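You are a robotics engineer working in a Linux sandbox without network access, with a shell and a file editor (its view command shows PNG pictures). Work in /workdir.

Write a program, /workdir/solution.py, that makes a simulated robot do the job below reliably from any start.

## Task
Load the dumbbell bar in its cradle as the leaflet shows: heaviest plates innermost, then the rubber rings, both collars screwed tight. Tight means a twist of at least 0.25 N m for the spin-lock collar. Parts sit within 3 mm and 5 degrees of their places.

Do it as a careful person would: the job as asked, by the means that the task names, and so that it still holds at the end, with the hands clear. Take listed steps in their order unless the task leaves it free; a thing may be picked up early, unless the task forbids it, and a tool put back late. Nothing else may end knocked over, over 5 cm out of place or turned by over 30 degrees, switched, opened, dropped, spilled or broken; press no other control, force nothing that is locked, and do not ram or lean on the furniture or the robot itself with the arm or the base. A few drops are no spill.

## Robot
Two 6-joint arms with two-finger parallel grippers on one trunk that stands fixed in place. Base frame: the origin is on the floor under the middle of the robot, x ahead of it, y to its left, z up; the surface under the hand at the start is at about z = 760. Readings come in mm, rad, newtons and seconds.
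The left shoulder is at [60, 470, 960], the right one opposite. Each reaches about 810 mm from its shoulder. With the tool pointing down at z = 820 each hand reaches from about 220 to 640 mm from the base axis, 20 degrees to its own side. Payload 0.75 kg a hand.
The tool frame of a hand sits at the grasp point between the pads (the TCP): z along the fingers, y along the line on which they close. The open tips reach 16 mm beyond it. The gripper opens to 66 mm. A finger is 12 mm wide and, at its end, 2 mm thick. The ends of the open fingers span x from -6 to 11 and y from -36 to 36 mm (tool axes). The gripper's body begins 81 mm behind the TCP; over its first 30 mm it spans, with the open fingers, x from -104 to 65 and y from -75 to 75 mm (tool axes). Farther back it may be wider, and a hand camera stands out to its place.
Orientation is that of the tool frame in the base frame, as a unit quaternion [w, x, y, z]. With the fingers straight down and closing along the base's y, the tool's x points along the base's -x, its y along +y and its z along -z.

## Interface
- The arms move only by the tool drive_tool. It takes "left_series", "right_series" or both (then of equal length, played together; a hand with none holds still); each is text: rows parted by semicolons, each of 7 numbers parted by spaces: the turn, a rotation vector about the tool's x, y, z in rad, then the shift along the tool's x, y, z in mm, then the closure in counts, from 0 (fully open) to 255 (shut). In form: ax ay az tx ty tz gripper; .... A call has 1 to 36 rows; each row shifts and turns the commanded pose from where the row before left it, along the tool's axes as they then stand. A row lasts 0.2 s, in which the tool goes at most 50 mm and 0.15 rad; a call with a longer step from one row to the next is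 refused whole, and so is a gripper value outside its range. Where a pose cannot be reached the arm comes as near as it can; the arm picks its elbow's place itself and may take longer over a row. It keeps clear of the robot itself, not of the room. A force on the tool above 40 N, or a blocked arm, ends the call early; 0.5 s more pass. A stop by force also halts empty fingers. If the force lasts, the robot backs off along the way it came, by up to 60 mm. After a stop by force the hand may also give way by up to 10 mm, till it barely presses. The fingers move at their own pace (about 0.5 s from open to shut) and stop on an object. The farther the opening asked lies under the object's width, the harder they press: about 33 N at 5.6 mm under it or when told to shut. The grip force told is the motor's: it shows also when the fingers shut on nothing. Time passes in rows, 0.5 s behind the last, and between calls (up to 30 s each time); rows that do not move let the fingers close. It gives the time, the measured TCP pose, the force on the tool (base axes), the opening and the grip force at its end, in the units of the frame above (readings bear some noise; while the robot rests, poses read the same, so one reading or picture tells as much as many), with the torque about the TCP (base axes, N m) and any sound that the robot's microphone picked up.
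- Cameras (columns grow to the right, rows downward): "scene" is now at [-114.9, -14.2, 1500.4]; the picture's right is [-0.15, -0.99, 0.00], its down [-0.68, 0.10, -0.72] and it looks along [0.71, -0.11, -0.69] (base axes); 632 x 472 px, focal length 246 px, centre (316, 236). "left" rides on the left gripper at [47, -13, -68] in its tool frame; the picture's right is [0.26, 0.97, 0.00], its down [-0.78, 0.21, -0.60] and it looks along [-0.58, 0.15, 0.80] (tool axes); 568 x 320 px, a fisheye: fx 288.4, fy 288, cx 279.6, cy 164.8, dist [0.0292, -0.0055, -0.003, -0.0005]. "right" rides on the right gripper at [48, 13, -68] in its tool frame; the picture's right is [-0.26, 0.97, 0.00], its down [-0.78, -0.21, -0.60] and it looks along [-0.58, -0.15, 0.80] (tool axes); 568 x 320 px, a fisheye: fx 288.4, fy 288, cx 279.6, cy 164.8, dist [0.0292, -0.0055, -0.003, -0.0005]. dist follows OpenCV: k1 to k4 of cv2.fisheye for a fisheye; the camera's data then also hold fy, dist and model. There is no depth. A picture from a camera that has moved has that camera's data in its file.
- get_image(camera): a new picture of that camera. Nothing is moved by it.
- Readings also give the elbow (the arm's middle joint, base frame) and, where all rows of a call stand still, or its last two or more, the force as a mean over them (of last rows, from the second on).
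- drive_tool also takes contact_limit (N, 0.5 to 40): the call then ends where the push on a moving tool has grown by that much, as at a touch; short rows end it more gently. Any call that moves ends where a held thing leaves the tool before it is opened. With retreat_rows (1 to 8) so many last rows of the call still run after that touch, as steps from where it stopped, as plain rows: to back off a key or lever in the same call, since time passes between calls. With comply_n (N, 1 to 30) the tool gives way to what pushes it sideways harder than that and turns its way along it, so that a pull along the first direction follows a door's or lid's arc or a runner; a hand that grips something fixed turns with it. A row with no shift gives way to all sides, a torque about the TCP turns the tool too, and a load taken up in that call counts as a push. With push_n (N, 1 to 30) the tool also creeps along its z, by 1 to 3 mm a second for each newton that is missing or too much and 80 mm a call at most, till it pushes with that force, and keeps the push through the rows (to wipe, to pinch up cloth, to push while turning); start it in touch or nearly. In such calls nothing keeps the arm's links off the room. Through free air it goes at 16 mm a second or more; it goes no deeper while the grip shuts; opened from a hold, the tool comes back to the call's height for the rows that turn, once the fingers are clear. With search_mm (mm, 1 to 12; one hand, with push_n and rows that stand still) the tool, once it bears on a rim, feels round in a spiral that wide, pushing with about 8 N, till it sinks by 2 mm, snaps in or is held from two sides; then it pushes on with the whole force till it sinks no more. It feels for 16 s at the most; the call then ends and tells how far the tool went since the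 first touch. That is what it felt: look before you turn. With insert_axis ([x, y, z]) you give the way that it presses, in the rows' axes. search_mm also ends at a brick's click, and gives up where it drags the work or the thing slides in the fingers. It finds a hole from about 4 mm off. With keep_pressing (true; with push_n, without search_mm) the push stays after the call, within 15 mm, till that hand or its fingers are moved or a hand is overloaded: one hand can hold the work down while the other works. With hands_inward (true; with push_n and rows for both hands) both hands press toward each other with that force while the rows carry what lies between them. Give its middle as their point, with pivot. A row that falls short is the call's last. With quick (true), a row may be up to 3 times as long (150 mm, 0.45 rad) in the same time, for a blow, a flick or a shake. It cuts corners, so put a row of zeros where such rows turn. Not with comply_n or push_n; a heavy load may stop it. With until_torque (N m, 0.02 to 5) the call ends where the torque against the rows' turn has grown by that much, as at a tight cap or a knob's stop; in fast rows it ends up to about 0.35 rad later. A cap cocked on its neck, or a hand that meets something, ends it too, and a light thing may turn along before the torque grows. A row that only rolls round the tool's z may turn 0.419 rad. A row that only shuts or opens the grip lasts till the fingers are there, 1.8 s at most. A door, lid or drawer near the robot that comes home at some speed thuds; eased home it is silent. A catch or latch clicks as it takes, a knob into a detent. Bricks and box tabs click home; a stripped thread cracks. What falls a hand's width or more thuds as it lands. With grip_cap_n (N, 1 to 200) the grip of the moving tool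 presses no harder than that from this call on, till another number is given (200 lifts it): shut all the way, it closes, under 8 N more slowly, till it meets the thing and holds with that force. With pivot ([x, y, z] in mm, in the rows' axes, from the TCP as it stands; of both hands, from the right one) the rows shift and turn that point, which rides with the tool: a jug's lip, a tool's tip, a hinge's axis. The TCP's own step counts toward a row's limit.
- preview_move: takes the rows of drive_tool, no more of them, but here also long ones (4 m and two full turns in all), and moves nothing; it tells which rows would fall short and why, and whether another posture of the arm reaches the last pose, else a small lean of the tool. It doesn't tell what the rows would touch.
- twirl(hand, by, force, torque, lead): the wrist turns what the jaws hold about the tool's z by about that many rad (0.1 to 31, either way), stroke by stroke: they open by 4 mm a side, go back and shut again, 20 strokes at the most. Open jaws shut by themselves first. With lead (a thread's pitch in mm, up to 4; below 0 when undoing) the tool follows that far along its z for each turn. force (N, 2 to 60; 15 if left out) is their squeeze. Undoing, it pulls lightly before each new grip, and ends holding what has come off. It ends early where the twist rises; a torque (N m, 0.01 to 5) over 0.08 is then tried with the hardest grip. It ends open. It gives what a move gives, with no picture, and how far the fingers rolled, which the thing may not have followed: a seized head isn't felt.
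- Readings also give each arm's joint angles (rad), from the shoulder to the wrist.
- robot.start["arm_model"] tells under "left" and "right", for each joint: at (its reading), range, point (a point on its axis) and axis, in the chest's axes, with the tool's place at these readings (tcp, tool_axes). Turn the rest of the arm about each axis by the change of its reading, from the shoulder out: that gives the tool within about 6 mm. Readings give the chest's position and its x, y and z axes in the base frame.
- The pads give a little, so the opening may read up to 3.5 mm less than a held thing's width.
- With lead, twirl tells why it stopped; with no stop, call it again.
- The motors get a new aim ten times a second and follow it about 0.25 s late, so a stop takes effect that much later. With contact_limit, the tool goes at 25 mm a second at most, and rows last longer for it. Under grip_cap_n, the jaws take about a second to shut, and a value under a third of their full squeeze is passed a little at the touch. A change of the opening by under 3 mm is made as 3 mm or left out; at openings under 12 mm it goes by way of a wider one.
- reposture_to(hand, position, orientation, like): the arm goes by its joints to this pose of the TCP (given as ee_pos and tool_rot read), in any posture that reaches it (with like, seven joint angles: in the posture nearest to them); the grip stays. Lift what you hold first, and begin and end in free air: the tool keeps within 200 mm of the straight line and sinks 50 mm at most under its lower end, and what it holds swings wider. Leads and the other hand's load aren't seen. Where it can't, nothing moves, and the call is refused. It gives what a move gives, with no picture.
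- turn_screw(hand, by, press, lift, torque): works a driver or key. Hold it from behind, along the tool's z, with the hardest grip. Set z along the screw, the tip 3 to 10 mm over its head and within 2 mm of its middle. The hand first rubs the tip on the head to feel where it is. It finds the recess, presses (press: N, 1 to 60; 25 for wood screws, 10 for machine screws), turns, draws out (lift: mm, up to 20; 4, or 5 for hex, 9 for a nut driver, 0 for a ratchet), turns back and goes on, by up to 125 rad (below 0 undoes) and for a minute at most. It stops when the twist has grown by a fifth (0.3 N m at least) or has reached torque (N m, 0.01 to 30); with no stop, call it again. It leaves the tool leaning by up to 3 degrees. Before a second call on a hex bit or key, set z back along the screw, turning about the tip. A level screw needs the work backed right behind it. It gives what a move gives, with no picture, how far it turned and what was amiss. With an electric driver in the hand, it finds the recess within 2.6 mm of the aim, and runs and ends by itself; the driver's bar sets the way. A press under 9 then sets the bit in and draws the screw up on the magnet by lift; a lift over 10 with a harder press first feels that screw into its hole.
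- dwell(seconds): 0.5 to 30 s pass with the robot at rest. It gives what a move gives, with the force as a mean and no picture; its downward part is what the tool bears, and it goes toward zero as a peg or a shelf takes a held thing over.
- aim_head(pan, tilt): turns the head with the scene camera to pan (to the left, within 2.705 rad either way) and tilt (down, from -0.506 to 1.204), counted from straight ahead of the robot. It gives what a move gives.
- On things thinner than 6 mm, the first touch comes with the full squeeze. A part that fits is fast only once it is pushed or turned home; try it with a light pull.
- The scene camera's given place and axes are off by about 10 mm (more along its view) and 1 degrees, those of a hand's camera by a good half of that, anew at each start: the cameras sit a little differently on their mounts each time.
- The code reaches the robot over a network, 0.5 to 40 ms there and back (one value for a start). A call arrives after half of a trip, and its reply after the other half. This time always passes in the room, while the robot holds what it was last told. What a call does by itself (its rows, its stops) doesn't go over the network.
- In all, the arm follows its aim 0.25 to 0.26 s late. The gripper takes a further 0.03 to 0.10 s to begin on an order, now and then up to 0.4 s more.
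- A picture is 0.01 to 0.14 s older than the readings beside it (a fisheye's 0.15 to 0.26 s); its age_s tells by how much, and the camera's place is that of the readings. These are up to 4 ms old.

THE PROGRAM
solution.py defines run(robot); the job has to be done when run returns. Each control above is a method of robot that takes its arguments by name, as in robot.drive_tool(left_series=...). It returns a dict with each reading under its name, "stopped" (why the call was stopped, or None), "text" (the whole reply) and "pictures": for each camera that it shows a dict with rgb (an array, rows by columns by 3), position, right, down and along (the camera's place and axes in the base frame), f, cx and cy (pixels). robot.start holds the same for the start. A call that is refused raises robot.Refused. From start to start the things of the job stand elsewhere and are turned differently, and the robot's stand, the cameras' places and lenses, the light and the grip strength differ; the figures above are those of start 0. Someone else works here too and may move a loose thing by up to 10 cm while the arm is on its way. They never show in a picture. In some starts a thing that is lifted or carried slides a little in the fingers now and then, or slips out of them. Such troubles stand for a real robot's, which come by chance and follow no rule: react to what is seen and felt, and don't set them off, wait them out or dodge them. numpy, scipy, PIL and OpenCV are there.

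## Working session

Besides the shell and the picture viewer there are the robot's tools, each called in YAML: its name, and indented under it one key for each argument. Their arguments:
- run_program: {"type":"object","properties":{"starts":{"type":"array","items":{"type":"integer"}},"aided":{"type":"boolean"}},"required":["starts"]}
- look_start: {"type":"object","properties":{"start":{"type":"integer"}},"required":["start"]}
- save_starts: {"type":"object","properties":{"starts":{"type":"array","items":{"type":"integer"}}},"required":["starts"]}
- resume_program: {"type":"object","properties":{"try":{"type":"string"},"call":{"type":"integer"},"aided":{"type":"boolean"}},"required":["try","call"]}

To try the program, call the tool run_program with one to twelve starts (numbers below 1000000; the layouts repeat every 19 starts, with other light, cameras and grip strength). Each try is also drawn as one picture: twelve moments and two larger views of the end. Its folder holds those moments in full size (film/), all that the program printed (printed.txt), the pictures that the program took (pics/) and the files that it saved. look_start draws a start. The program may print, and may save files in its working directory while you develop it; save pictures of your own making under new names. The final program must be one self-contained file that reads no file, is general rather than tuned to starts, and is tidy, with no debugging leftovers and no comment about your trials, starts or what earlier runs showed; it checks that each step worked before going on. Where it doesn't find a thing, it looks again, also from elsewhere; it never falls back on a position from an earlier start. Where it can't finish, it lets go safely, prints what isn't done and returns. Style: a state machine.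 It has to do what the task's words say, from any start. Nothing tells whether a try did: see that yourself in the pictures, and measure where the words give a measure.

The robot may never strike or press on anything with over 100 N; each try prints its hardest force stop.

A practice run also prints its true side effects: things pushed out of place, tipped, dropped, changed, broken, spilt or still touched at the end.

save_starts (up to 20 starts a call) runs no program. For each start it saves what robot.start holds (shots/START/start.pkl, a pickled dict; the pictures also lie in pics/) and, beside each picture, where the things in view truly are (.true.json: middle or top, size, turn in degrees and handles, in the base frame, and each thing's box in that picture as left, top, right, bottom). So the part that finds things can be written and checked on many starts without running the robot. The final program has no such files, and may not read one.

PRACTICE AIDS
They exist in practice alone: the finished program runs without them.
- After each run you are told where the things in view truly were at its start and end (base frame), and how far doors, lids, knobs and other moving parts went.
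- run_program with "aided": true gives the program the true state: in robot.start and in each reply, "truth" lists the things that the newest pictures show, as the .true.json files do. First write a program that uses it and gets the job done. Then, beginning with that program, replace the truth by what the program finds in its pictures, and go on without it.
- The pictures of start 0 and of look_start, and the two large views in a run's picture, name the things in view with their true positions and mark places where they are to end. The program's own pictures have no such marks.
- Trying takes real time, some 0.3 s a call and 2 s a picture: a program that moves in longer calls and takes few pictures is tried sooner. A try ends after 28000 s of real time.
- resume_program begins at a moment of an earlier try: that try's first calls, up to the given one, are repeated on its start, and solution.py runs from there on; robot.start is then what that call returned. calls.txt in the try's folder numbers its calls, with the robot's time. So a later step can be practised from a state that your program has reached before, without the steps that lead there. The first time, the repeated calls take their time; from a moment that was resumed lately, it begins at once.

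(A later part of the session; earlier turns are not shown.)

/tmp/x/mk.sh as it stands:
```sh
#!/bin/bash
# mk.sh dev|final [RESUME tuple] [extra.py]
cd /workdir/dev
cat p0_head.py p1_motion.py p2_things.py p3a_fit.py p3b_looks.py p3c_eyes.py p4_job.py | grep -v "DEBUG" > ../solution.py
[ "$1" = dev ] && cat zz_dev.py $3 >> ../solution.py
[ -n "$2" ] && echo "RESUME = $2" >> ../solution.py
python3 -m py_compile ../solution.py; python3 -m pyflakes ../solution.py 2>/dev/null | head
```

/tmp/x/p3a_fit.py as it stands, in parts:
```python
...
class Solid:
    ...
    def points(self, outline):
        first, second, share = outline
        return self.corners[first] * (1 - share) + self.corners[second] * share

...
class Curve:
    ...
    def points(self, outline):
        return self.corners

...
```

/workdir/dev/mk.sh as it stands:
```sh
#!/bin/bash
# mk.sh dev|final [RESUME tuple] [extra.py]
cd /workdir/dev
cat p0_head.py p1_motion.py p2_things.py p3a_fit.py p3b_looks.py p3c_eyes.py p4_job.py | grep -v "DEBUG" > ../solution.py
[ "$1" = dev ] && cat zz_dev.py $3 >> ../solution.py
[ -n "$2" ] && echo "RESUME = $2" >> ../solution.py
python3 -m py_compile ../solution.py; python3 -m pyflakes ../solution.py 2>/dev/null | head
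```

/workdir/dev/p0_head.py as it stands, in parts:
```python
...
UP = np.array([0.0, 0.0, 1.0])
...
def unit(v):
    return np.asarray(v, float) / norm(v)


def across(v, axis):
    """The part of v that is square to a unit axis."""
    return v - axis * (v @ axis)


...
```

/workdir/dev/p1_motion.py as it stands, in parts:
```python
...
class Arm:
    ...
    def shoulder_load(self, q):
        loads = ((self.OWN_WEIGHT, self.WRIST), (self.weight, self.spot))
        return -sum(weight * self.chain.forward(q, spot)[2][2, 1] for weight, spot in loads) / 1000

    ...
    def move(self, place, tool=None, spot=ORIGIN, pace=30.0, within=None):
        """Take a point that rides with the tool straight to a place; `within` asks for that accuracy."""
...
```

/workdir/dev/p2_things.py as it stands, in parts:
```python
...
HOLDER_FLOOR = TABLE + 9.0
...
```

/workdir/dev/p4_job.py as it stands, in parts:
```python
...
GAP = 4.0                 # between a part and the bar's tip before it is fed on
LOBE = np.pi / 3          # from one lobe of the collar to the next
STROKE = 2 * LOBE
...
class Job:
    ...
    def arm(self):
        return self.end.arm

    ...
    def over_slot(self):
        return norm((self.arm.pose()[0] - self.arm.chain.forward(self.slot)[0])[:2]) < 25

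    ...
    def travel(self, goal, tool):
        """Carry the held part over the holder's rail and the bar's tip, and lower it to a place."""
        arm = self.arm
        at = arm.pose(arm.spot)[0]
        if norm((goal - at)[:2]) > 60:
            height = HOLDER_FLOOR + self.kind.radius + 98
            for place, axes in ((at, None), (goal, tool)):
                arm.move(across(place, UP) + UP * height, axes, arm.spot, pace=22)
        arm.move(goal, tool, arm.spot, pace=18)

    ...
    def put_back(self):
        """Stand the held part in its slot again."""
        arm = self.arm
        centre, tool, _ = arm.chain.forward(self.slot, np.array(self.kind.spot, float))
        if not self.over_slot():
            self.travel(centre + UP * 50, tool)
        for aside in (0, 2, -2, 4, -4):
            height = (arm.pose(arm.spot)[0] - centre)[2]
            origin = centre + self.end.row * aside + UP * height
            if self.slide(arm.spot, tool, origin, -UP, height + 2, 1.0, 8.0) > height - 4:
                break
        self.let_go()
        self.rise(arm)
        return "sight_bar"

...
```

```bash
cd /workdir/dev; python3 - <<'E'
p='p4_job.py'; s=open(p).read()
s=s.replace('''        if not self.over_slot():
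            self.travel(centre + UP * 50, tool)
''','''        if not self.over_slot():
            above = centre + UP * CLEARANCE
            if arm.shoulder_load(arm.q) > arm.LIFT_LIMIT:       # nearer the shoulder, the arm can raise it again
                self.travel(above + 90 * unit(across(arm.chain.points[0] - centre, UP)), tool)
            self.travel(above, tool)
            arm.move(centre + UP * 50, tool, arm.spot, pace=12)
''')
s=s.replace("height = HOLDER_FLOOR + self.kind.radius + 98","height = HOLDER_FLOOR + self.kind.radius + CLEARANCE")
s=s.replace('''LOBE = np.pi / 3 ''','''CLEARANCE = 98.0          # by which a part is raised to pass over the holder's rail and the bar's tip
LOBE = np.pi / 3 ''')
open(p,'w').write(s)
E
export OMP_NUM_THREADS=1 OPENBLAS_NUM_THREADS=1; TAG=l:put_back:red timeout 550 python3 mock3.py 1 1 17 2>&1 | cut -c1-200 | sed -n '10,34p'; timeout 500 python3 mock.py 1 1 0 1 11 13 17 2>&1 | cut -c40-330
```

```text
[0.53, 0.58, 1.09, 0.15, 1.78, 0.61] [407.  206.7 931. ] 18.0 [-0.02, 1.0, 0.01] 12.9
[0.52, 0.58, 1.13, 0.2, 1.84, 0.6] [387.9 215.  931. ] 24.0 [-0.02, 1.0, 0.01] 12.7
[0.5, 0.58, 1.17, 0.24, 1.89, 0.58] [368.8 223.3 931. ] 30.0 [-0.02, 1.0, 0.01] 12.4
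[0.48, 0.58, 1.23, 0.29, 1.93, 0.57] [349.8 231.5 931. ] 37.0 [-0.01, 1.0, 0.01] 12.2
[0.55, 0.3, 1.56, 0.16, 1.61, 0.6] [330.7 239.8 931. ] 19.0 [-0.02, 1.0, 0.0] 10.8
[0.66, 0.04, 1.85, 0.01, 1.32, 0.73] [311.6 248.1 931. ] 2.0 [-0.02, 1.0, -0.0] 9.3
[0.84, -0.19, 2.11, -0.24, 1.09, 1.01] [292.6 256.3 931. ] 15.0 [-0.02, 1.0, -0.01] 7.9
[0.9, -0.22, 2.17, -0.34, 1.04, 1.12] [292.6 256.3 930.7] 20.0 [-0.02, 1.0, -0.01] 7.6
[0.97, -0.26, 2.22, -0.46, 1.0, 1.25] [292.6 256.3 930.4] 25.0 [-0.02, 1.0, -0.01] 7.4
[1.03, -0.28, 2.28, -0.58, 0.98, 1.39] [292.6 256.3 930.1] 31.0 [-0.02, 1.0, -0.01] 7.1
[1.1, -0.29, 2.33, -0.72, 0.97, 1.55] [292.6 256.3 929.8] 36.0 [-0.02, 1.0, -0.01] 6.9
[1.1, -0.29, 2.33, -0.72, 0.97, 1.55] [292.5 256.3 931. ] 36.0 [-0.02, 1.0, -0.01] 6.9
[1.08, -0.24, 2.27, -0.72, 0.95, 1.53] [305.8 244.2 931. ] 36.0 [-0.02, 1.0, -0.01] 7.4
[1.05, -0.18, 2.22, -0.72, 0.94, 1.51] [319.1 232.  931. ] 36.0 [-0.02, 1.0, -0.01] 7.9
[1.04, -0.13, 2.16, -0.71, 0.93, 1.49] [332.3 219.8 931. ] 36.0 [-0.02, 1.0, -0.01] 8.4
[1.02, -0.07, 2.1, -0.71, 0.92, 1.47] [345.6 207.6 931. ] 36.0 [-0.02, 1.0, -0.01] 8.8
[1.0, -0.02, 2.04, -0.7, 0.92, 1.45] [358.8 195.4 931. ] 36.0 [-0.02, 1.0, -0.01] 9.3
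[1.0, -0.02, 2.04, -0.7, 0.92, 1.45] [358.8 195.4 929.8] 36.0 [-0.02, 1.0, -0.01] 9.3
[1.0, 0.0, 2.06, -0.73, 0.89, 1.49] [358.8 195.4 917.8] 36.0 [-0.02, 1.0, -0.01] 9.3
[1.0, 0.02, 2.09, -0.75, 0.86, 1.52] [358.8 195.4 905.8] 36.0 [-0.02, 1.0, -0.01] 9.3
[1.0, 0.04, 2.11, -0.78, 0.83, 1.56] [358.8 195.4 893.8] 36.0 [-0.02, 1.0, -0.01] 9.3
[1.0, 0.07, 2.12, -0.8, 0.8, 1.6] [358.8 195.4 881.8] 36.0 [-0.02, 1.0, -0.01] 9.3
[1.0, 0.07, 2.13, -0.81, 0.79, 1.61] [358.8 195.4 878.8] 36.0 [-0.02, 1.0, -0.01] 9.3
[1.0, 0.08, 2.13, -0.82, 0.78, 1.63] [358.8 195.4 874.3] 36.0 [-0.02, 1.0, -0.01] 9.3
[1.0, 0.09, 2.14, -0.84, 0.76, 1.65] [358.8 195.4 867.6] 36.0 [-0.02, 1.0, -0.01] 9.3
)] 0 0 liftload=12.18(r:put_back:red) surprise=1.72(aimchrome)
)] 1 100 liftload=12.12(r:put_back:blue) surprise=1.64(take_collarchrome)
)] 11 1100 liftload=12.15(r:put_back:yellow) step=0.59(r:put_back:yellow) -q2=-0.24(r:put_back:blue) surprise=1.93(pushblack) pitch=62.96(r:put_back:red) pitchdev=13.1(r:thread:blue)
)] 13 1300 liftload=12.16(l:put_back:red) surprise=2.1(sight_barred)
)] 17 1700 liftload=12.16(l:put_back:red) surprise=2.31(aimyellow)
```

```bash
cd /workdir
dev/mk.sh dev
```

```text
(no output)
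```

run_program:
  starts: [1000,1001,1002,1003,1004,1005,1006,1007,1008,1009,1010,1011]

```text
start 1000: the program ran to its end; ended at 1519 s after 1152 calls; force stops 0; side effects: none; picture: runs/032_start1000/film.png
truly, at the start (base frame, mm): change plate middle [292.0, 385.0, 815.0], turned 88.0 degrees; change plate middle [294.0, 293.0, 833.0], turned 88.0 degrees; rubber ring middle [295.0, 247.0, 794.0], turned 89.0 degrees; change plate middle [297.0, 201.0, 803.0], turned 89.0 degrees; change plate middle [298.0, 155.0, 825.0], turned 88.0 degrees; change plate middle [295.0, -17.0, 825.0], turned 175.0 degrees; rubber ring middle [297.0, -63.0, 794.0], turned 174.0 degrees; change plate middle [299.0, -109.0, 803.0], turned 175.0 degrees; change plate middle [301.0, -154.0, 833.0], turned 172.0 degrees; change plate middle [305.0, -246.0, 815.0], turned 175.0 degrees; spin-lock collar middle [293.0, 339.0, 796.0], turned -87.0 degrees; spin-lock collar middle [303.0, -200.0, 796.0], turned -89.0 degrees; plate holder middle [298.0, 270.0, 797.0], turned -88.0 degrees; plate holder middle [303.0, -131.0, 797.0], turned -88.0 degrees; dumbbell bar middle [475.0, 70.0, 850.0], turned -90.0 degrees; loading cradle middle [475.0, 70.0, 812.0], turned -90.0 degrees
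truly, at the end (base frame, mm): change plate middle [475.0, 167.0, 849.0], turned -1.0 degrees; change plate middle [475.0, 147.0, 849.0], turned -1.0 degrees; rubber ring middle [476.0, 185.0, 849.0], turned -1.0 degrees; change plate middle [476.0, 177.0, 849.0], turned -1.0 degrees; change plate middle [475.0, 157.0, 849.0], turned -1.0 degrees; change plate middle [473.0, -23.0, 849.0], turned 179.0 degrees; rubber ring middle [473.0, -50.0, 849.0], turned 179.0 degrees; change plate middle [473.0, -43.0, 849.0], turned 179.0 degrees; change plate middle [474.0, -13.0, 849.0], turned 179.0 degrees; change plate middle [473.0, -33.0, 849.0], turned 179.0 degrees; spin-lock collar middle [476.0, 197.0, 850.0], turned 179.0 degrees; spin-lock collar middle [473.0, -63.0, 850.0], turned 179.0 degrees; plate holder middle [298.0, 270.0, 797.0], turned -88.0 degrees; table box left latch middle [587.0, -327.0, 879.0], turned to 148.0 degrees (shut 0.0, open 150.0); teal t-shirt middle [348.0, -636.0, 790.0], its own corners (two of the hem, then the upper outer ends) [[271.0, -615.0, 762.0], [337.0, -664.0, 765.0], [336.0, -721.0, 761.0], [293.0, -546.0, 761.0]], the middle of its top edge [447.0, -660.0, 769.0], 18% lying open; storage box middle [590.0, -500.0, 840.0], turned -89.0 degrees
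truly, parts that move: table box left latch turns from 0 (shut) to 150 (open) degrees: 148 at the start, 148 to 148 on the way, 148 at the end
Done: the bar is loaded and both collars are tight.

start 1001: the program ran to its end; ended at 1756 s after 1304 calls; force stops 1, the hardest at 40 N; side effects: none; picture: runs/032_start1001/film.png
truly, at the start (base frame, mm): change plate middle [295.0, 227.0, 815.0], turned 87.0 degrees; change plate middle [294.0, 135.0, 833.0], turned 87.0 degrees; rubber ring middle [294.0, 89.0, 794.0], turned 87.0 degrees; change plate middle [293.0, 43.0, 803.0], turned 87.0 degrees; change plate middle [293.0, -3.0, 825.0], turned 87.0 degrees; change plate middle [305.0, -165.0, 825.0], turned 172.0 degrees; rubber ring middle [305.0, -211.0, 794.0], turned 172.0 degrees; change plate middle [305.0, -257.0, 803.0], turned 172.0 degrees; change plate middle [305.0, -303.0, 833.0], turned 170.0 degrees; change plate middle [305.0, -395.0, 815.0], turned 172.0 degrees; spin-lock collar middle [295.0, 181.0, 796.0], turned -90.0 degrees; spin-lock collar middle [305.0, -349.0, 796.0], turned -91.0 degrees; dumbbell bar middle [475.0, -80.0, 850.0], turned -90.0 degrees; plate holder middle [297.0, 112.0, 797.0], turned -91.0 degrees; plate holder middle [308.0, -280.0, 797.0], turned -90.0 degrees; table box left latch middle [587.0, -477.0, 879.0], turned to 148.0 degrees (shut 0.0, open 150.0)
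truly, at the end (base frame, mm): change plate middle [476.0, 20.0, 849.0], turned -1.0 degrees; change plate middle [476.0, 0.0, 849.0], turned -1.0 degrees; rubber ring middle [476.0, 38.0, 849.0], turned 179.0 degrees; change plate middle [476.0, 30.0, 849.0], turned 179.0 degrees; change plate middle [476.0, 10.0, 849.0], turned -1.0 degrees; change plate middle [474.0, -170.0, 849.0], turned 179.0 degrees; change plate middle [473.0, -190.0, 849.0], turned 179.0 degrees; change plate middle [474.0, -160.0, 849.0], turned 178.0 degrees; change plate middle [473.0, -180.0, 849.0], turned -1.0 degrees; spin-lock collar middle [477.0, 50.0, 850.0], turned 179.0 degrees; spin-lock collar middle [473.0, -210.0, 850.0], turned 179.0 degrees; plate holder middle [308.0, -280.0, 797.0], turned -90.0 degrees; table box left latch middle [587.0, -477.0, 879.0], turned to 148.0 degrees (shut 0.0, open 150.0); plate holder middle [297.0, 113.0, 797.0], turned -91.0 degrees; dumbbell bar middle [475.0, -80.0, 850.0], turned -91.0 degrees; storage box middle [590.0, -650.0, 840.0], turned -89.0 degrees
truly, parts that move: table box left latch turns from 0 (shut) to 150 (open) degrees: 148 at the start, 148 to 148 on the way, 148 at the end
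Trouble in push: the right arm was stopped: stopped in row 1 (right hand): the force on the tool passed its limit at 40 N (the readings are from after the stop); the commanded pose is now the measured one
Done: the bar is loaded and both collars are tight.

start 1002: the program ran to its end; ended at 1572 s after 1201 calls; force stops 0; side effects: none; picture: runs/032_start1002/film.png
truly, at the start (base frame, mm): change plate middle [305.0, 235.0, 815.0], turned 88.0 degrees; change plate middle [305.0, 143.0, 833.0], turned 87.0 degrees; rubber ring middle [305.0, 97.0, 794.0], turned 88.0 degrees; change plate middle [305.0, 51.0, 803.0], turned 88.0 degrees; change plate middle [305.0, 5.0, 825.0], turned 88.0 degrees; change plate middle [305.0, -165.0, 825.0], turned 172.0 degrees; rubber ring middle [305.0, -211.0, 794.0], turned 172.0 degrees; change plate middle [305.0, -257.0, 803.0], turned 172.0 degrees; change plate middle [305.0, -303.0, 833.0], turned 170.0 degrees; change plate middle [305.0, -395.0, 815.0], turned 172.0 degrees; spin-lock collar middle [305.0, 189.0, 796.0], turned -89.0 degrees; spin-lock collar middle [305.0, -349.0, 796.0], turned -91.0 degrees; plate holder middle [308.0, 120.0, 797.0], turned -90.0 degrees; dumbbell bar middle [475.0, -80.0, 850.0], turned -90.0 degrees; loading cradle middle [475.0, -80.0, 812.0], turned -90.0 degrees; plate holder middle [308.0, -280.0, 797.0], turned -90.0 degrees
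truly, at the end (base frame, mm): change plate middle [476.0, 20.0, 849.0], turned 179.0 degrees; change plate middle [476.0, 0.0, 849.0], turned -1.0 degrees; rubber ring middle [476.0, 37.0, 849.0], turned -1.0 degrees; change plate middle [476.0, 30.0, 849.0], turned -1.0 degrees; change plate middle [476.0, 10.0, 849.0], turned 179.0 degrees; change plate middle [474.0, -170.0, 849.0], turned 179.0 degrees; change plate middle [474.0, -190.0, 849.0], turned 179.0 degrees; change plate middle [474.0, -160.0, 849.0], turned 179.0 degrees; change plate middle [474.0, -180.0, 849.0], turned -1.0 degrees; spin-lock collar middle [476.0, 50.0, 850.0], turned 179.0 degrees; spin-lock collar middle [473.0, -210.0, 850.0], turned 179.0 degrees; plate holder middle [308.0, -280.0, 797.0], turned -90.0 degrees; table box left latch middle [587.0, -477.0, 879.0], turned to 148.0 degrees (shut 0.0, open 150.0); plate holder middle [308.0, 121.0, 797.0], turned -90.0 degrees; dumbbell bar middle [475.0, -80.0, 850.0], turned -91.0 degrees
truly, parts that move: table box left latch turns from 0 (shut) to 150 (open) degrees: 148 at the start, 148 to 148 on the way, 148 at the end
Done: the bar is loaded and both collars are tight.

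start 1003: the program ran to its end; ended at 1697 s after 1286 calls; force stops 0; side effects: none; picture: runs/032_start1003/film.png
truly, at the start (base frame, mm): change plate middle [353.0, 330.0, 815.0], turned 87.0 degrees; change plate middle [350.0, 238.0, 833.0], turned 86.0 degrees; rubber ring middle [348.0, 192.0, 794.0], turned 87.0 degrees; change plate middle [347.0, 146.0, 803.0], turned 87.0 degrees; change plate middle [345.0, 100.0, 825.0], turned 86.0 degrees; change plate middle [351.0, -65.0, 825.0], turned 170.0 degrees; rubber ring middle [349.0, -111.0, 794.0], turned 170.0 degrees; change plate middle [347.0, -157.0, 803.0], turned 170.0 degrees; change plate middle [345.0, -203.0, 833.0], turned 167.0 degrees; change plate middle [341.0, -294.0, 815.0], turned 170.0 degrees; spin-lock collar middle [352.0, 284.0, 796.0], turned -92.0 degrees; spin-lock collar middle [343.0, -248.0, 796.0], turned -93.0 degrees; plate holder middle [349.0, -180.0, 797.0], turned -92.0 degrees; dumbbell bar middle [525.0, 20.0, 850.0], turned -90.0 degrees; plate holder middle [352.0, 215.0, 797.0], turned -92.0 degrees; loading cradle middle [525.0, 20.0, 812.0], turned -90.0 degrees
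truly, at the end (base frame, mm): change plate middle [525.0, 119.0, 849.0], turned 179.0 degrees; change plate middle [525.0, 99.0, 849.0], turned 180.0 degrees; rubber ring middle [526.0, 137.0, 849.0], turned 180.0 degrees; change plate middle [526.0, 129.0, 849.0], turned 179.0 degrees; change plate middle [525.0, 109.0, 849.0], turned -1.0 degrees; change plate middle [524.0, -71.0, 849.0], turned 179.0 degrees; change plate middle [523.0, -91.0, 849.0], turned 179.0 degrees; change plate middle [524.0, -61.0, 849.0], turned 179.0 degrees; change plate middle [523.0, -81.0, 849.0], turned 179.0 degrees; spin-lock collar middle [526.0, 149.0, 850.0], turned 179.0 degrees; spin-lock collar middle [523.0, -111.0, 850.0], turned 179.0 degrees; plate holder middle [349.0, 216.0, 797.0], turned -91.0 degrees; plate holder middle [349.0, -180.0, 797.0], turned -92.0 degrees; table box left latch middle [637.0, -377.0, 879.0], turned to 148.0 degrees (shut 0.0, open 150.0); teal t-shirt middle [398.0, -686.0, 790.0], its own corners (two of the hem, then the upper outer ends) [[321.0, -665.0, 762.0], [387.0, -714.0, 765.0], [386.0, -771.0, 761.0], [343.0, -596.0, 761.0]], the middle of its top edge [497.0, -710.0, 769.0], 18% lying open; storage box middle [640.0, -550.0, 840.0], turned -89.0 degrees
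truly, parts that move: table box left latch turns from 0 (shut) to 150 (open) degrees: 148 at the start, 148 to 148 on the way, 148 at the end
Trouble in carry: the left arm was stopped: stopped in row 4 (left hand): the held thing left the tool; the commanded pose is now the measured one
Trouble in carry: the left arm was stopped: stopped in row 5 (left hand): the held thing left the tool; the commanded pose is now the measured one
Trouble in lift: the 0.5 kg plate has slid in the fingers
Done: the bar is loaded and both collars are tight.

start 1004: the program ran to its end; ended at 1642 s after 1233 calls; force stops 0; side effects: none; picture: runs/032_start1004/film.png
truly, at the start (base frame, mm): change plate middle [355.0, 335.0, 815.0], turned 88.0 degrees; change plate middle [355.0, 243.0, 833.0], turned 87.0 degrees; rubber ring middle [355.0, 197.0, 794.0], turned 88.0 degrees; change plate middle [355.0, 151.0, 803.0], turned 88.0 degrees; change plate middle [355.0, 105.0, 825.0], turned 88.0 degrees; change plate middle [355.0, -65.0, 825.0], turned 172.0 degrees; rubber ring middle [355.0, -111.0, 794.0], turned 172.0 degrees; change plate middle [355.0, -157.0, 803.0], turned 172.0 degrees; change plate middle [355.0, -203.0, 833.0], turned 170.0 degrees; change plate middle [355.0, -295.0, 815.0], turned 172.0 degrees; spin-lock collar middle [355.0, 289.0, 796.0], turned -89.0 degrees; spin-lock collar middle [355.0, -249.0, 796.0], turned -91.0 degrees; plate holder middle [358.0, 220.0, 797.0], turned -90.0 degrees; plate holder middle [358.0, -180.0, 797.0], turned -90.0 degrees; dumbbell bar middle [525.0, 20.0, 850.0], turned -90.0 degrees; loading cradle middle [525.0, 20.0, 812.0], turned -90.0 degrees
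truly, at the end (base frame, mm): change plate middle [524.0, 113.0, 849.0], turned 180.0 degrees; change plate middle [524.0, 93.0, 849.0], turned 180.0 degrees; rubber ring middle [524.0, 131.0, 849.0], turned 180.0 degrees; change plate middle [524.0, 123.0, 849.0], turned 0.0 degrees; change plate middle [524.0, 103.0, 849.0], turned 180.0 degrees; change plate middle [523.0, -77.0, 849.0], turned 0.0 degrees; change plate middle [522.0, -97.0, 849.0], turned 0.0 degrees; change plate middle [523.0, -67.0, 849.0], turned 0.0 degrees; change plate middle [523.0, -87.0, 849.0], turned 0.0 degrees; spin-lock collar middle [524.0, 143.0, 850.0], turned 180.0 degrees; spin-lock collar middle [522.0, -117.0, 850.0], turned 180.0 degrees; plate holder middle [358.0, 220.0, 797.0], turned -90.0 degrees; plate holder middle [358.0, -180.0, 797.0], turned -90.0 degrees; table box left latch middle [637.0, -377.0, 879.0], turned to 148.0 degrees (shut 0.0, open 150.0); teal t-shirt middle [398.0, -686.0, 790.0], its own corners (two of the hem, then the upper outer ends) [[321.0, -665.0, 762.0], [387.0, -714.0, 765.0], [386.0, -771.0, 761.0], [343.0, -596.0, 761.0]], the middle of its top edge [497.0, -710.0, 769.0], 18% lying open; storage box middle [640.0, -550.0, 840.0], turned -89.0 degrees
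truly, parts that move: table box left latch turns from 0 (shut) to 150 (open) degrees: 148 at the start, 148 to 148 on the way, 148 at the end
Done: the bar is loaded and both collars are tight.

start 1005: the program ran to its end; ended at 1656 s after 1240 calls; force stops 1, the hardest at 40 N; side effects: none; picture: runs/032_start1005/film.png
truly, at the start (base frame, mm): change plate middle [355.0, 285.0, 815.0], turned 88.0 degrees; change plate middle [355.0, 193.0, 833.0], turned 87.0 degrees; rubber ring middle [355.0, 147.0, 794.0], turned 88.0 degrees; change plate middle [355.0, 101.0, 803.0], turned 88.0 degrees; change plate middle [355.0, 55.0, 825.0], turned 88.0 degrees; change plate middle [350.0, -119.0, 825.0], turned 171.0 degrees; rubber ring middle [349.0, -165.0, 794.0], turned 171.0 degrees; change plate middle [348.0, -211.0, 803.0], turned 171.0 degrees; change plate middle [347.0, -257.0, 833.0], turned 169.0 degrees; change plate middle [345.0, -349.0, 815.0], turned 171.0 degrees; spin-lock collar middle [355.0, 239.0, 796.0], turned -89.0 degrees; spin-lock collar middle [346.0, -302.0, 796.0], turned -92.0 degrees; plate holder middle [358.0, 170.0, 797.0], turned -90.0 degrees; dumbbell bar middle [525.0, -30.0, 850.0], turned -90.0 degrees; plate holder middle [350.0, -234.0, 797.0], turned -91.0 degrees; loading cradle middle [525.0, -30.0, 812.0], turned -90.0 degrees
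truly, at the end (base frame, mm): change plate middle [525.0, 70.0, 849.0], turned 180.0 degrees; change plate middle [525.0, 50.0, 849.0], turned 180.0 degrees; rubber ring middle [525.0, 87.0, 849.0], turned 180.0 degrees; change plate middle [525.0, 80.0, 849.0], turned 180.0 degrees; change plate middle [525.0, 60.0, 849.0], turned 180.0 degrees; change plate middle [524.0, -120.0, 849.0], turned 0.0 degrees; rubber ring middle [523.0, -148.0, 849.0], turned 180.0 degrees; change plate middle [523.0, -140.0, 849.0], turned 180.0 degrees; change plate middle [524.0, -110.0, 849.0], turned 0.0 degrees; change plate middle [524.0, -130.0, 849.0], turned 0.0 degrees; spin-lock collar middle [525.0, 100.0, 850.0], turned 180.0 degrees; spin-lock collar middle [524.0, -160.0, 850.0], turned 180.0 degrees; plate holder middle [350.0, -234.0, 797.0], turned -91.0 degrees; plate holder middle [358.0, 170.0, 797.0], turned -90.0 degrees; table box left latch middle [637.0, -427.0, 879.0], turned to 148.0 degrees (shut 0.0, open 150.0)
truly, parts that move: table box left latch turns from 0 (shut) to 150 (open) degrees: 148 at the start, 148 to 148 on the way, 148 at the end
Trouble in screw: the left arm was stopped: stopped in row 1 (left hand): the force on the tool passed its limit at 40 N (the readings are from after the stop); the commanded pose is now the measured one
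Done: the bar is loaded and both collars are tight.

start 1006: the program ran to its end; ended at 1548 s after 1165 calls; force stops 0; side effects: none; picture: runs/032_start1006/film.png
truly, at the start (base frame, mm): change plate middle [304.0, 389.0, 815.0], turned 87.0 degrees; change plate middle [303.0, 297.0, 833.0], turned 87.0 degrees; rubber ring middle [302.0, 251.0, 794.0], turned 87.0 degrees; change plate middle [301.0, 205.0, 803.0], turned 87.0 degrees; change plate middle [301.0, 159.0, 825.0], turned 87.0 degrees; change plate middle [288.0, -17.0, 825.0], turned 173.0 degrees; rubber ring middle [289.0, -63.0, 794.0], turned 173.0 degrees; change plate middle [289.0, -109.0, 803.0], turned 173.0 degrees; change plate middle [290.0, -155.0, 833.0], turned 171.0 degrees; change plate middle [292.0, -247.0, 815.0], turned 173.0 degrees; spin-lock collar middle [303.0, 342.0, 796.0], turned -90.0 degrees; spin-lock collar middle [291.0, -201.0, 796.0], turned -90.0 degrees; plate holder middle [293.0, -132.0, 797.0], turned -89.0 degrees; dumbbell bar middle [475.0, 70.0, 850.0], turned -90.0 degrees; loading cradle middle [475.0, 70.0, 812.0], turned -90.0 degrees; plate holder middle [305.0, 274.0, 797.0], turned -91.0 degrees
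truly, at the end (base frame, mm): change plate middle [476.0, 167.0, 849.0], turned 179.0 degrees; change plate middle [476.0, 147.0, 849.0], turned -1.0 degrees; rubber ring middle [476.0, 184.0, 849.0], turned 179.0 degrees; change plate middle [476.0, 177.0, 849.0], turned 179.0 degrees; change plate middle [476.0, 157.0, 849.0], turned -1.0 degrees; change plate middle [473.0, -23.0, 849.0], turned -1.0 degrees; rubber ring middle [473.0, -51.0, 849.0], turned 179.0 degrees; change plate middle [473.0, -43.0, 849.0], turned 179.0 degrees; change plate middle [474.0, -13.0, 849.0], turned -1.0 degrees; change plate middle [473.0, -33.0, 849.0], turned 178.0 degrees; spin-lock collar middle [476.0, 197.0, 850.0], turned 179.0 degrees; spin-lock collar middle [473.0, -63.0, 850.0], turned 179.0 degrees; plate holder middle [305.0, 274.0, 797.0], turned -91.0 degrees; table box left latch middle [587.0, -327.0, 879.0], turned to 148.0 degrees (shut 0.0, open 150.0); teal t-shirt middle [348.0, -635.0, 790.0], its own corners (two of the hem, then the upper outer ends) [[271.0, -615.0, 762.0], [337.0, -664.0, 765.0], [336.0, -721.0, 761.0], [293.0, -546.0, 761.0]], the middle of its top edge [447.0, -660.0, 769.0], 18% lying open; storage box middle [590.0, -500.0, 840.0], turned -89.0 degrees
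truly, parts that move: table box left latch turns from 0 (shut) to 150 (open) degrees: 148 at the start, 148 to 148 on the way, 148 at the end
Done: the bar is loaded and both collars are tight.

start 1007: the program ran to its end; ended at 1639 s after 1267 calls; force stops 0; side effects: none; picture: runs/032_start1007/film.png
truly, at the start (base frame, mm): change plate middle [348.0, 327.0, 815.0], turned 88.0 degrees; change plate middle [349.0, 235.0, 833.0], turned 87.0 degrees; rubber ring middle [349.0, 189.0, 794.0], turned 88.0 degrees; change plate middle [349.0, 143.0, 803.0], turned 88.0 degrees; change plate middle [349.0, 97.0, 825.0], turned 87.0 degrees; change plate middle [355.0, -65.0, 825.0], turned 172.0 degrees; rubber ring middle [355.0, -111.0, 794.0], turned 172.0 degrees; change plate middle [355.0, -157.0, 803.0], turned 172.0 degrees; change plate middle [355.0, -203.0, 833.0], turned 170.0 degrees; change plate middle [355.0, -295.0, 815.0], turned 172.0 degrees; spin-lock collar middle [348.0, 281.0, 796.0], turned -89.0 degrees; spin-lock collar middle [355.0, -249.0, 796.0], turned -91.0 degrees; plate holder middle [352.0, 212.0, 797.0], turned -90.0 degrees; plate holder middle [358.0, -180.0, 797.0], turned -90.0 degrees; dumbbell bar middle [525.0, 20.0, 850.0], turned -90.0 degrees; loading cradle middle [525.0, 20.0, 812.0], turned -90.0 degrees
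truly, at the end (base frame, mm): change plate middle [523.0, 118.0, 849.0], turned 180.0 degrees; change plate middle [523.0, 98.0, 849.0], turned 180.0 degrees; rubber ring middle [524.0, 135.0, 849.0], turned 180.0 degrees; change plate middle [524.0, 128.0, 849.0], turned 180.0 degrees; change plate middle [523.0, 108.0, 849.0], turned 180.0 degrees; change plate middle [524.0, -72.0, 849.0], turned 0.0 degrees; change plate middle [524.0, -92.0, 849.0], turned 0.0 degrees; change plate middle [524.0, -62.0, 849.0], turned 0.0 degrees; change plate middle [523.0, -82.0, 849.0], turned 0.0 degrees; spin-lock collar middle [523.0, 148.0, 850.0], turned 180.0 degrees; spin-lock collar middle [523.0, -112.0, 850.0], turned 0.0 degrees; plate holder middle [351.0, 212.0, 797.0], turned -90.0 degrees; plate holder middle [358.0, -180.0, 797.0], turned -90.0 degrees; table box left latch middle [637.0, -377.0, 879.0], turned to 148.0 degrees (shut 0.0, open 150.0); teal t-shirt middle [398.0, -686.0, 790.0], its own corners (two of the hem, then the upper outer ends) [[321.0, -665.0, 762.0], [387.0, -714.0, 765.0], [386.0, -771.0, 761.0], [343.0, -596.0, 761.0]], the middle of its top edge [497.0, -710.0, 769.0], 18% lying open; storage box middle [640.0, -550.0, 840.0], turned -89.0 degrees
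truly, parts that move: table box left latch turns from 0 (shut) to 150 (open) degrees: 148 at the start, 148 to 148 on the way, 148 at the end
Done: the bar is loaded and both collars are tight.

start 1008: the program ran to its end; ended at 1532 s after 1159 calls; force stops 0; side effects: none; picture: runs/032_start1008/film.png
truly, at the start (base frame, mm): change plate middle [300.0, 384.0, 815.0], turned 86.0 degrees; change plate middle [297.0, 292.0, 833.0], turned 86.0 degrees; rubber ring middle [295.0, 246.0, 794.0], turned 86.0 degrees; change plate middle [293.0, 200.0, 803.0], turned 86.0 degrees; change plate middle [291.0, 154.0, 825.0], turned 86.0 degrees; change plate middle [305.0, -15.0, 825.0], turned 172.0 degrees; rubber ring middle [305.0, -61.0, 794.0], turned 172.0 degrees; change plate middle [305.0, -107.0, 803.0], turned 172.0 degrees; change plate middle [305.0, -153.0, 833.0], turned 170.0 degrees; change plate middle [305.0, -245.0, 815.0], turned 172.0 degrees; spin-lock collar middle [298.0, 338.0, 796.0], turned -92.0 degrees; spin-lock collar middle [305.0, -199.0, 796.0], turned -91.0 degrees; dumbbell bar middle [475.0, 70.0, 850.0], turned -90.0 degrees; plate holder middle [308.0, -130.0, 797.0], turned -90.0 degrees; plate holder middle [299.0, 269.0, 797.0], turned -92.0 degrees; loading cradle middle [475.0, 70.0, 812.0], turned -90.0 degrees
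truly, at the end (base frame, mm): change plate middle [476.0, 169.0, 849.0], turned 180.0 degrees; change plate middle [476.0, 149.0, 849.0], turned 180.0 degrees; rubber ring middle [476.0, 186.0, 849.0], turned 0.0 degrees; change plate middle [476.0, 179.0, 849.0], turned 180.0 degrees; change plate middle [476.0, 159.0, 849.0], turned 180.0 degrees; change plate middle [475.0, -21.0, 849.0], turned 0.0 degrees; rubber ring middle [475.0, -49.0, 849.0], turned 0.0 degrees; change plate middle [475.0, -41.0, 849.0], turned 180.0 degrees; change plate middle [475.0, -11.0, 849.0], turned 0.0 degrees; change plate middle [475.0, -31.0, 849.0], turned 0.0 degrees; spin-lock collar middle [476.0, 199.0, 850.0], turned 180.0 degrees; spin-lock collar middle [475.0, -61.0, 850.0], turned 180.0 degrees; plate holder middle [299.0, 269.0, 797.0], turned -92.0 degrees; table box left latch middle [587.0, -327.0, 879.0], turned to 148.0 degrees (shut 0.0, open 150.0); teal t-shirt middle [348.0, -636.0, 790.0], its own corners (two of the hem, then the upper outer ends) [[271.0, -615.0, 762.0], [337.0, -664.0, 765.0], [336.0, -721.0, 761.0], [293.0, -546.0, 761.0]], the middle of its top edge [447.0, -660.0, 769.0], 18% lying open; storage box middle [590.0, -500.0, 840.0], turned -89.0 degrees
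truly, parts that move: table box left latch turns from 0 (shut) to 150 (open) degrees: 148 at the start, 148 to 148 on the way, 148 at the end
Done: the bar is loaded and both collars are tight.

start 1009: the program ran to its end; ended at 1587 s after 1216 calls; force stops 0; side effects: none; picture: runs/032_start1009/film.png
truly, at the start (base frame, mm): change plate middle [340.0, 330.0, 815.0], turned 89.0 degrees; change plate middle [345.0, 238.0, 833.0], turned 89.0 degrees; rubber ring middle [348.0, 192.0, 794.0], turned 89.0 degrees; change plate middle [351.0, 147.0, 803.0], turned 89.0 degrees; change plate middle [354.0, 101.0, 825.0], turned 89.0 degrees; change plate middle [355.0, -65.0, 825.0], turned 172.0 degrees; rubber ring middle [355.0, -111.0, 794.0], turned 172.0 degrees; change plate middle [355.0, -157.0, 803.0], turned 172.0 degrees; change plate middle [355.0, -203.0, 833.0], turned 170.0 degrees; change plate middle [355.0, -295.0, 815.0], turned 172.0 degrees; spin-lock collar middle [343.0, 284.0, 796.0], turned -85.0 degrees; spin-lock collar middle [355.0, -249.0, 796.0], turned -91.0 degrees; plate holder middle [350.0, 216.0, 797.0], turned -87.0 degrees; dumbbell bar middle [525.0, 20.0, 850.0], turned -90.0 degrees; plate holder middle [358.0, -180.0, 797.0], turned -90.0 degrees; loading cradle middle [525.0, 20.0, 812.0], turned -90.0 degrees
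truly, at the end (base frame, mm): change plate middle [523.0, 117.0, 849.0], turned 180.0 degrees; change plate middle [524.0, 97.0, 849.0], turned 180.0 degrees; rubber ring middle [524.0, 135.0, 849.0], turned -180.0 degrees; change plate middle [523.0, 127.0, 849.0], turned 0.0 degrees; change plate middle [523.0, 107.0, 849.0], turned 0.0 degrees; change plate middle [523.0, -73.0, 849.0], turned 2.0 degrees; change plate middle [523.0, -93.0, 849.0], turned 180.0 degrees; change plate middle [523.0, -63.0, 849.0], turned 0.0 degrees; change plate middle [523.0, -83.0, 849.0], turned 0.0 degrees; spin-lock collar middle [524.0, 147.0, 850.0], turned 180.0 degrees; spin-lock collar middle [523.0, -113.0, 850.0], turned 180.0 degrees; plate holder middle [350.0, 217.0, 797.0], turned -87.0 degrees; plate holder middle [358.0, -181.0, 797.0], turned -90.0 degrees; table box left latch middle [637.0, -377.0, 879.0], turned to 148.0 degrees (shut 0.0, open 150.0); teal t-shirt middle [398.0, -685.0, 790.0], its own corners (two of the hem, then the upper outer ends) [[321.0, -665.0, 762.0], [387.0, -714.0, 765.0], [386.0, -771.0, 761.0], [343.0, -596.0, 761.0]], the middle of its top edge [497.0, -710.0, 769.0], 18% lying open; storage box middle [640.0, -550.0, 840.0], turned -89.0 degrees
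truly, parts that move: table box left latch turns from 0 (shut) to 150 (open) degrees: 148 at the start, 148 to 148 on the way, 148 at the end
Done: the bar is loaded and both collars are tight.

start 1010: the program ran to its end; ended at 1588 s after 1214 calls; force stops 0; side effects: none; picture: runs/032_start1010/film.png
truly, at the start (base frame, mm): change plate middle [355.0, 335.0, 815.0], turned 88.0 degrees; change plate middle [355.0, 243.0, 833.0], turned 87.0 degrees; rubber ring middle [355.0, 197.0, 794.0], turned 88.0 degrees; change plate middle [355.0, 151.0, 803.0], turned 88.0 degrees; change plate middle [355.0, 105.0, 825.0], turned 88.0 degrees; change plate middle [355.0, -65.0, 825.0], turned 172.0 degrees; rubber ring middle [355.0, -111.0, 794.0], turned 172.0 degrees; change plate middle [355.0, -157.0, 803.0], turned 172.0 degrees; change plate middle [355.0, -203.0, 833.0], turned 170.0 degrees; change plate middle [355.0, -295.0, 815.0], turned 172.0 degrees; spin-lock collar middle [355.0, 289.0, 796.0], turned -89.0 degrees; spin-lock collar middle [355.0, -249.0, 796.0], turned -91.0 degrees; plate holder middle [358.0, 220.0, 797.0], turned -90.0 degrees; dumbbell bar middle [525.0, 20.0, 850.0], turned -90.0 degrees; plate holder middle [358.0, -180.0, 797.0], turned -90.0 degrees; loading cradle middle [525.0, 20.0, 812.0], turned -90.0 degrees
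truly, at the end (base frame, mm): change plate middle [525.0, 118.0, 849.0], turned 180.0 degrees; change plate middle [525.0, 98.0, 849.0], turned 0.0 degrees; rubber ring middle [526.0, 135.0, 849.0], turned 0.0 degrees; change plate middle [525.0, 128.0, 849.0], turned 0.0 degrees; change plate middle [526.0, 108.0, 849.0], turned 180.0 degrees; change plate middle [524.0, -72.0, 849.0], turned 180.0 degrees; change plate middle [524.0, -92.0, 849.0], turned 180.0 degrees; change plate middle [524.0, -62.0, 849.0], turned 0.0 degrees; change plate middle [524.0, -82.0, 849.0], turned 0.0 degrees; spin-lock collar middle [526.0, 148.0, 850.0], turned 180.0 degrees; spin-lock collar middle [524.0, -112.0, 850.0], turned 180.0 degrees; plate holder middle [358.0, 220.0, 797.0], turned -90.0 degrees; plate holder middle [358.0, -181.0, 797.0], turned -90.0 degrees; table box left latch middle [637.0, -377.0, 879.0], turned to 148.0 degrees (shut 0.0, open 150.0); teal t-shirt middle [398.0, -686.0, 790.0], its own corners (two of the hem, then the upper outer ends) [[321.0, -665.0, 762.0], [387.0, -714.0, 765.0], [386.0, -771.0, 761.0], [343.0, -596.0, 761.0]], the middle of its top edge [497.0, -710.0, 769.0], 18% lying open; storage box middle [640.0, -550.0, 840.0], turned -89.0 degrees
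truly, parts that move: table box left latch turns from 0 (shut) to 150 (open) degrees: 148 at the start, 148 to 148 on the way, 148 at the end
Trouble in thread: the collar does not go far enough onto the bar
Done: the bar is loaded and both collars are tight.

start 1011: the program ran to its end; ended at 1654 s after 1221 calls; force stops 0; side effects: none; picture: runs/032_start1011/film.png
truly, at the start (base frame, mm): change plate middle [355.0, 335.0, 815.0], turned 88.0 degrees; change plate middle [355.0, 243.0, 833.0], turned 87.0 degrees; rubber ring middle [355.0, 197.0, 794.0], turned 88.0 degrees; change plate middle [355.0, 151.0, 803.0], turned 88.0 degrees; change plate middle [355.0, 105.0, 825.0], turned 88.0 degrees; change plate middle [355.0, -65.0, 825.0], turned 172.0 degrees; rubber ring middle [355.0, -111.0, 794.0], turned 172.0 degrees; change plate middle [355.0, -157.0, 803.0], turned 172.0 degrees; change plate middle [355.0, -203.0, 833.0], turned 170.0 degrees; change plate middle [355.0, -295.0, 815.0], turned 172.0 degrees; spin-lock collar middle [355.0, 289.0, 796.0], turned -89.0 degrees; spin-lock collar middle [355.0, -249.0, 796.0], turned -91.0 degrees; plate holder middle [358.0, -180.0, 797.0], turned -90.0 degrees; plate holder middle [358.0, 220.0, 797.0], turned -90.0 degrees; dumbbell bar middle [525.0, 20.0, 850.0], turned -90.0 degrees; loading cradle middle [525.0, 20.0, 812.0], turned -90.0 degrees
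truly, at the end (base frame, mm): change plate middle [526.0, 121.0, 849.0], turned 179.0 degrees; change plate middle [526.0, 101.0, 849.0], turned 179.0 degrees; rubber ring middle [526.0, 138.0, 849.0], turned -1.0 degrees; change plate middle [526.0, 131.0, 849.0], turned -1.0 degrees; change plate middle [526.0, 111.0, 849.0], turned 179.0 degrees; change plate middle [524.0, -69.0, 849.0], turned 179.0 degrees; change plate middle [524.0, -89.0, 849.0], turned 179.0 degrees; change plate middle [524.0, -59.0, 849.0], turned -1.0 degrees; change plate middle [524.0, -79.0, 849.0], turned -1.0 degrees; spin-lock collar middle [526.0, 151.0, 850.0], turned 179.0 degrees; spin-lock collar middle [524.0, -109.0, 850.0], turned 179.0 degrees; plate holder middle [358.0, 221.0, 797.0], turned -90.0 degrees; plate holder middle [357.0, -184.0, 797.0], turned -90.0 degrees; table box left latch middle [637.0, -377.0, 879.0], turned to 148.0 degrees (shut 0.0, open 150.0); teal t-shirt middle [398.0, -685.0, 790.0], its own corners (two of the hem, then the upper outer ends) [[321.0, -665.0, 762.0], [387.0, -714.0, 765.0], [386.0, -771.0, 761.0], [343.0, -596.0, 761.0]], the middle of its top edge [497.0, -710.0, 769.0], 18% lying open; storage box middle [640.0, -550.0, 840.0], turned -89.0 degrees
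truly, parts that move: table box left latch turns from 0 (shut) to 150 (open) degrees: 148 at the start, 148 to 148 on the way, 148 at the end
Trouble in lift: the 0.25 kg plate has slid in the fingers
Done: the bar is loaded and both collars are tight.
```

```bash
cd /workdir; cp solution.py dev/sol_032_dev.py
for s in 1001 1005 1003; do echo "## $s"; grep -B9 -A3 '^!!' runs/032_start$s/out.txt | cut -c1-190; done
```

```text
## 1001
== call 620 t=782 real=1639 push right rubber ring
   bar #623 moved [-0.1 -1.7  1.5] err [nan nan nan] ax [  0.9 -57.    0. ] dq [ 0.   0.1 -0.2 -0.3  1.4  0.4] slack [-2.4  2.8  4.6  4.  20. ] true [nan nan nan nan nan] | 0.90/516 bla0.84 
      press #625 f=1.5 d=136.5 miss=[-2.4  5.8  0.1] 
      press #626 f=0.5 d=126.8 miss=[-1.5  2.6 -0.3] 
      press #627 f=0.0 d=124.8 miss=[-0.8  1.  -1.4] 
   bar #629 moved [ 0.1  0.7 -0.5] err [nan nan nan] ax [  0.9 -57.    0. ] dq [ 0.1  0.1 -0.2 -0.3  1.4  0.4] slack [-2.4  4.3  5.5  4.5  7.3] true [nan nan nan nan nan] | 0.89/538 bla0.93 
      press #633 f=1.5 d=125.6 miss=[-2.9  3.8 -0.4] 
      press #634 f=0.5 d=125.3 miss=[-1.5 -0.6 -0.8] 
      press #635 f=1.5 d=123.5 miss=[-1.   1.2  0.2] 
!! stopped 636 stopped in row 1 (right hand): the force on the tool passed its limit at 40 N (the readings are from after the stop); the commanded pose is now the measured one
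!! TROUBLE the right arm was stopped: stopped in row 1 (right hand): the force on the tool passed its limit at 40 N (the readings are from after the stop); the commanded pose is now the meas
== call 636 t=803 real=1669 recover right rubber ring
== call 642 t=813 real=1677 survey right rubber ring
   survey [(array([484.2,  87.5, 850. ]), array([ 0.9, 57. ,  0. ]), {'red': array([311.5, 146.3, 832.8]), 'blue': array([302.6,   6. , 825.9]), 'yellow': array([309. , 238. , 817.5]), 'gree
## 1005
   bar #1024 moved [ 0.7 -2.   0.5] err [nan nan nan] ax [-0.1 57.   0. ] dq [ 1.1  0.1  0.3 -4.  -2.6  2.9] slack [0.1 1.3 4.6 4.1 5.4 7.3] true [nan nan nan nan nan nan] | 0.90/553 bla0.59
== call 1024 t=1341 real=2864 screw left collar
   bar #1028 moved [-0.2 -0.1  0.7] err [nan nan nan] ax [-0. 57.  0.] dq [ 1.1  0.1  0.2 -4.  -2.6  2.9] slack [0.2 1.6 4.6 4.5 5.3 6.9] true [nan nan nan nan nan nan] | 0.93/543 bla0.83 bl
      roll #1036 120 w=46.6 twist=0.1 lag=-9 F=[-4.8, 5.2, 2.1] 
      roll #1050 120 w=46.6 twist=0.1 lag=-10 F=[-5.3, 6.0, 1.5] 
      roll #1063 120 w=46.6 twist=0.1 lag=-8 F=[-3.0, 7.4, 2.1] 
   bar #1071 moved [0.2 0.2 0. ] err [nan nan nan] ax [ 0. 57.  0.] dq [ 1.1  0.1  0.2 -4.  -2.6  2.9] slack [-0.   1.4  4.3  4.4  4.3  5.1] true [nan nan nan nan nan nan] | 0.92/553 bla0.88
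      roll #1080 120 w=46.6 twist=0.08 lag=-6 F=[-0.4, 4.4, 1.0] 
      roll #1093 120 w=46.6 twist=0.1 lag=-13 F=[-1.4, 4.6, 1.9] 
!! stopped 1103 stopped in row 1 (left hand): the force on the tool passed its limit at 40 N (the readings are from after the stop); the commanded pose is now the measured one
      roll #1103 100 w=46.7 twist=None lag=0 F=[-5.2, 1.2, 0.8] 
!! TROUBLE the left arm was stopped: stopped in row 1 (left hand): the force on the tool passed its limit at 40 N (the readings are from after the stop); the commanded pose is now the measur
== call 1103 t=1452 real=3240 recover left collar
== call 1109 t=1463 real=3263 survey left collar
   survey [(array([545., 109., 850.]), array([ 1.5, 57. ,  0. ]), {'red': array([377.5, 201.3, 835.7]), 'blue': array([365.2,  59.3, 828.2]), 'yellow': array([366.7, 288.4, 816.4]), 'green':
## 1003
   bar #242 moved [-0.1 -5.   0.5] err [nan nan nan] ax [ 0.1 57.   0. ] dq [ 0.4  0.   0.  -0.2 -1.8 -3.5] slack [3.7 6.8] true [nan nan] | 0.79/436 bla0.92 blu0.96 met0.72 red0.84 rib0.59 
== call 242 t=313 real=584 find left 0.5 kg plate
   find #244 moved [ 3.  -3.2 -0.6] err [nan nan nan] n [ 2.2 57.   0.6] | 0.84/113 met0.82 yel0.81
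== call 244 t=316 real=588 grasp left 0.5 kg plate
   refine #246 moved [2.3 0.  2. ] err [nan nan nan] n [ 2.2 57.   0.4] | 0.92/141 met0.89 yel0.91
   refine #249 moved [ 0.1 -0.5 -0.7] err [nan nan nan] n [ 2.1 57.  -0.3] | 0.83/147 met0.83 yel0.81
== call 254 t=327 real=603 lift left 0.5 kg plate
   held #256 w=9.9 [ 7.9 -0.1 31.9] n [ 0.  -0.   0.3] err [nan nan nan] | 0.77/161 met0.60 yel0.82 ; 0.77/161 met0.65 yel0.80 ; 0.61/145 met0.53 yel0.62 ; 0.49/127 met0.73 yel0.35 ; 0.58/11
== call 256 t=328 real=610 carry left 0.5 kg plate
!! stopped 259 stopped in row 4 (left hand): the held thing left the tool; the commanded pose is now the measured one
!! TROUBLE the left arm was stopped: stopped in row 4 (left hand): the held thing left the tool; the commanded pose is now the measured one 
== call 259 t=334 real=620 recover left 0.5 kg plate
== call 264 t=342 real=626 survey left 0.5 kg plate
   survey [(array([518.5, 163.6, 850. ]), array([ 0., 57.,  0.]), {'red': array([367.8, 238.4, 835.6]), 'blue': array([354.6,  94.4, 826.9]), 'yellow': array([448.8, 201. , 814.4]), 'green':
--
   bar #268 moved [ 8.7 -2.   1.3] err [nan nan nan] ax [ 0.1 57.   0. ] dq [ 0.4  0.   0.1 -0.2 -1.8 -3.5] slack [4.1 7. ] true [nan nan] | 0.78/438 bla0.93 blu0.96 met0.68 red0.78 rib0.54 
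== call 268 t=347 real=636 find left 0.5 kg plate
   find #270 moved [19.   7.3 -9.1] err [nan nan nan] n [ 0.7 57.   0.3] | 0.85/113 met0.84 yel0.82
== call 270 t=352 real=642 grasp left 0.5 kg plate
   refine #272 moved [ 4.3 -0.8  1.6] err [nan nan nan] n [ 0.1 57.  -0. ] | 0.80/135 met0.78 yel0.79
   refine #275 moved [ 0.4  2.3 -0.4] err [nan nan nan] n [-2.1 56.9  2.3] | 0.58/156 met0.60 yel0.56 ; 0.68/156 met0.67 yel0.67
== call 277 t=361 real=657 lift left 0.5 kg plate
   held #279 w=9.9 [10.6  0.1 31.1] n [ 0.1 -0.   0.1] err [nan nan nan] | 0.78/159 met0.77 yel0.77 ; 0.77/159 met0.77 yel0.75 ; 0.59/147 met0.72 yel0.52 ; 0.54/133 met0.56 yel0.51 ; 0.54/10
== call 279 t=363 real=664 carry left 0.5 kg plate
!! stopped 280 stopped in row 5 (left hand): the held thing left the tool; the commanded pose is now the measured one
!! TROUBLE the left arm was stopped: stopped in row 5 (left hand): the held thing left the tool; the commanded pose is now the measured one 
== call 280 t=365 real=668 recover left 0.5 kg plate
== call 285 t=372 real=675 survey left 0.5 kg plate
   survey [(array([516. , 163.3, 850. ]), array([-0.1, 57. ,  0. ]), {'red': array([386.8, 245.8, 835.6]), 'blue': array([373.6, 101.7, 826.9]), 'yellow': array([445.3, 196.7, 813.7]), 'gree
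--
== call 339 t=442 real=796 push right 0.5 kg plate
   bar #342 moved [-0.8 -4.6 -0.9] err [nan nan nan] ax [ -0.5 -57.    0. ] dq [ 0.  -0.  -0.1  1.6  0.5 -1.7] slack [-1.3  3.9] true [nan nan] | 0.91/264 blu0.97 met0.79 red0.91
== call 343 t=450 real=804 find right 0.5 kg plate
   find #345 moved [10.5  1.4 -1.1] err [nan nan nan] n [ -3.  -56.9   0.1] | 0.83/111 met0.79 yel0.83
== call 345 t=453 real=808 grasp right 0.5 kg plate
   refine #347 moved [-0.4  0.3  1.5] err [nan nan nan] n [ -3.5 -56.9  -0.4] | 0.88/141 met0.89 yel0.83
   refine #350 moved [-0.2  0.4  0.5] err [nan nan nan] n [ -3.2 -56.9   0.1] | 0.71/168 met0.76 yel0.67
== call 352 t=461 real=822 lift right 0.5 kg plate
   held #354 w=9.9 [27.4 -0.8 49.1] n [ 1.3  0.  -0.5] err [nan nan nan] | 0.63/158 met0.88 yel0.51 ; 0.65/151 met0.92 yel0.51 ; 0.68/144 met0.87 yel0.57 ; 0.77/134 met0.70 yel0.79 ; 0.75/12
!! TROUBLE the 0.5 kg plate has slid in the fingers 
== call 354 t=463 real=829 recover right 0.5 kg plate
== call 354 t=463 real=829 put_back right 0.5 kg plate
      press #355 f=1.0 d=317.2 miss=[-1.1  0.5 -0.5] 
```

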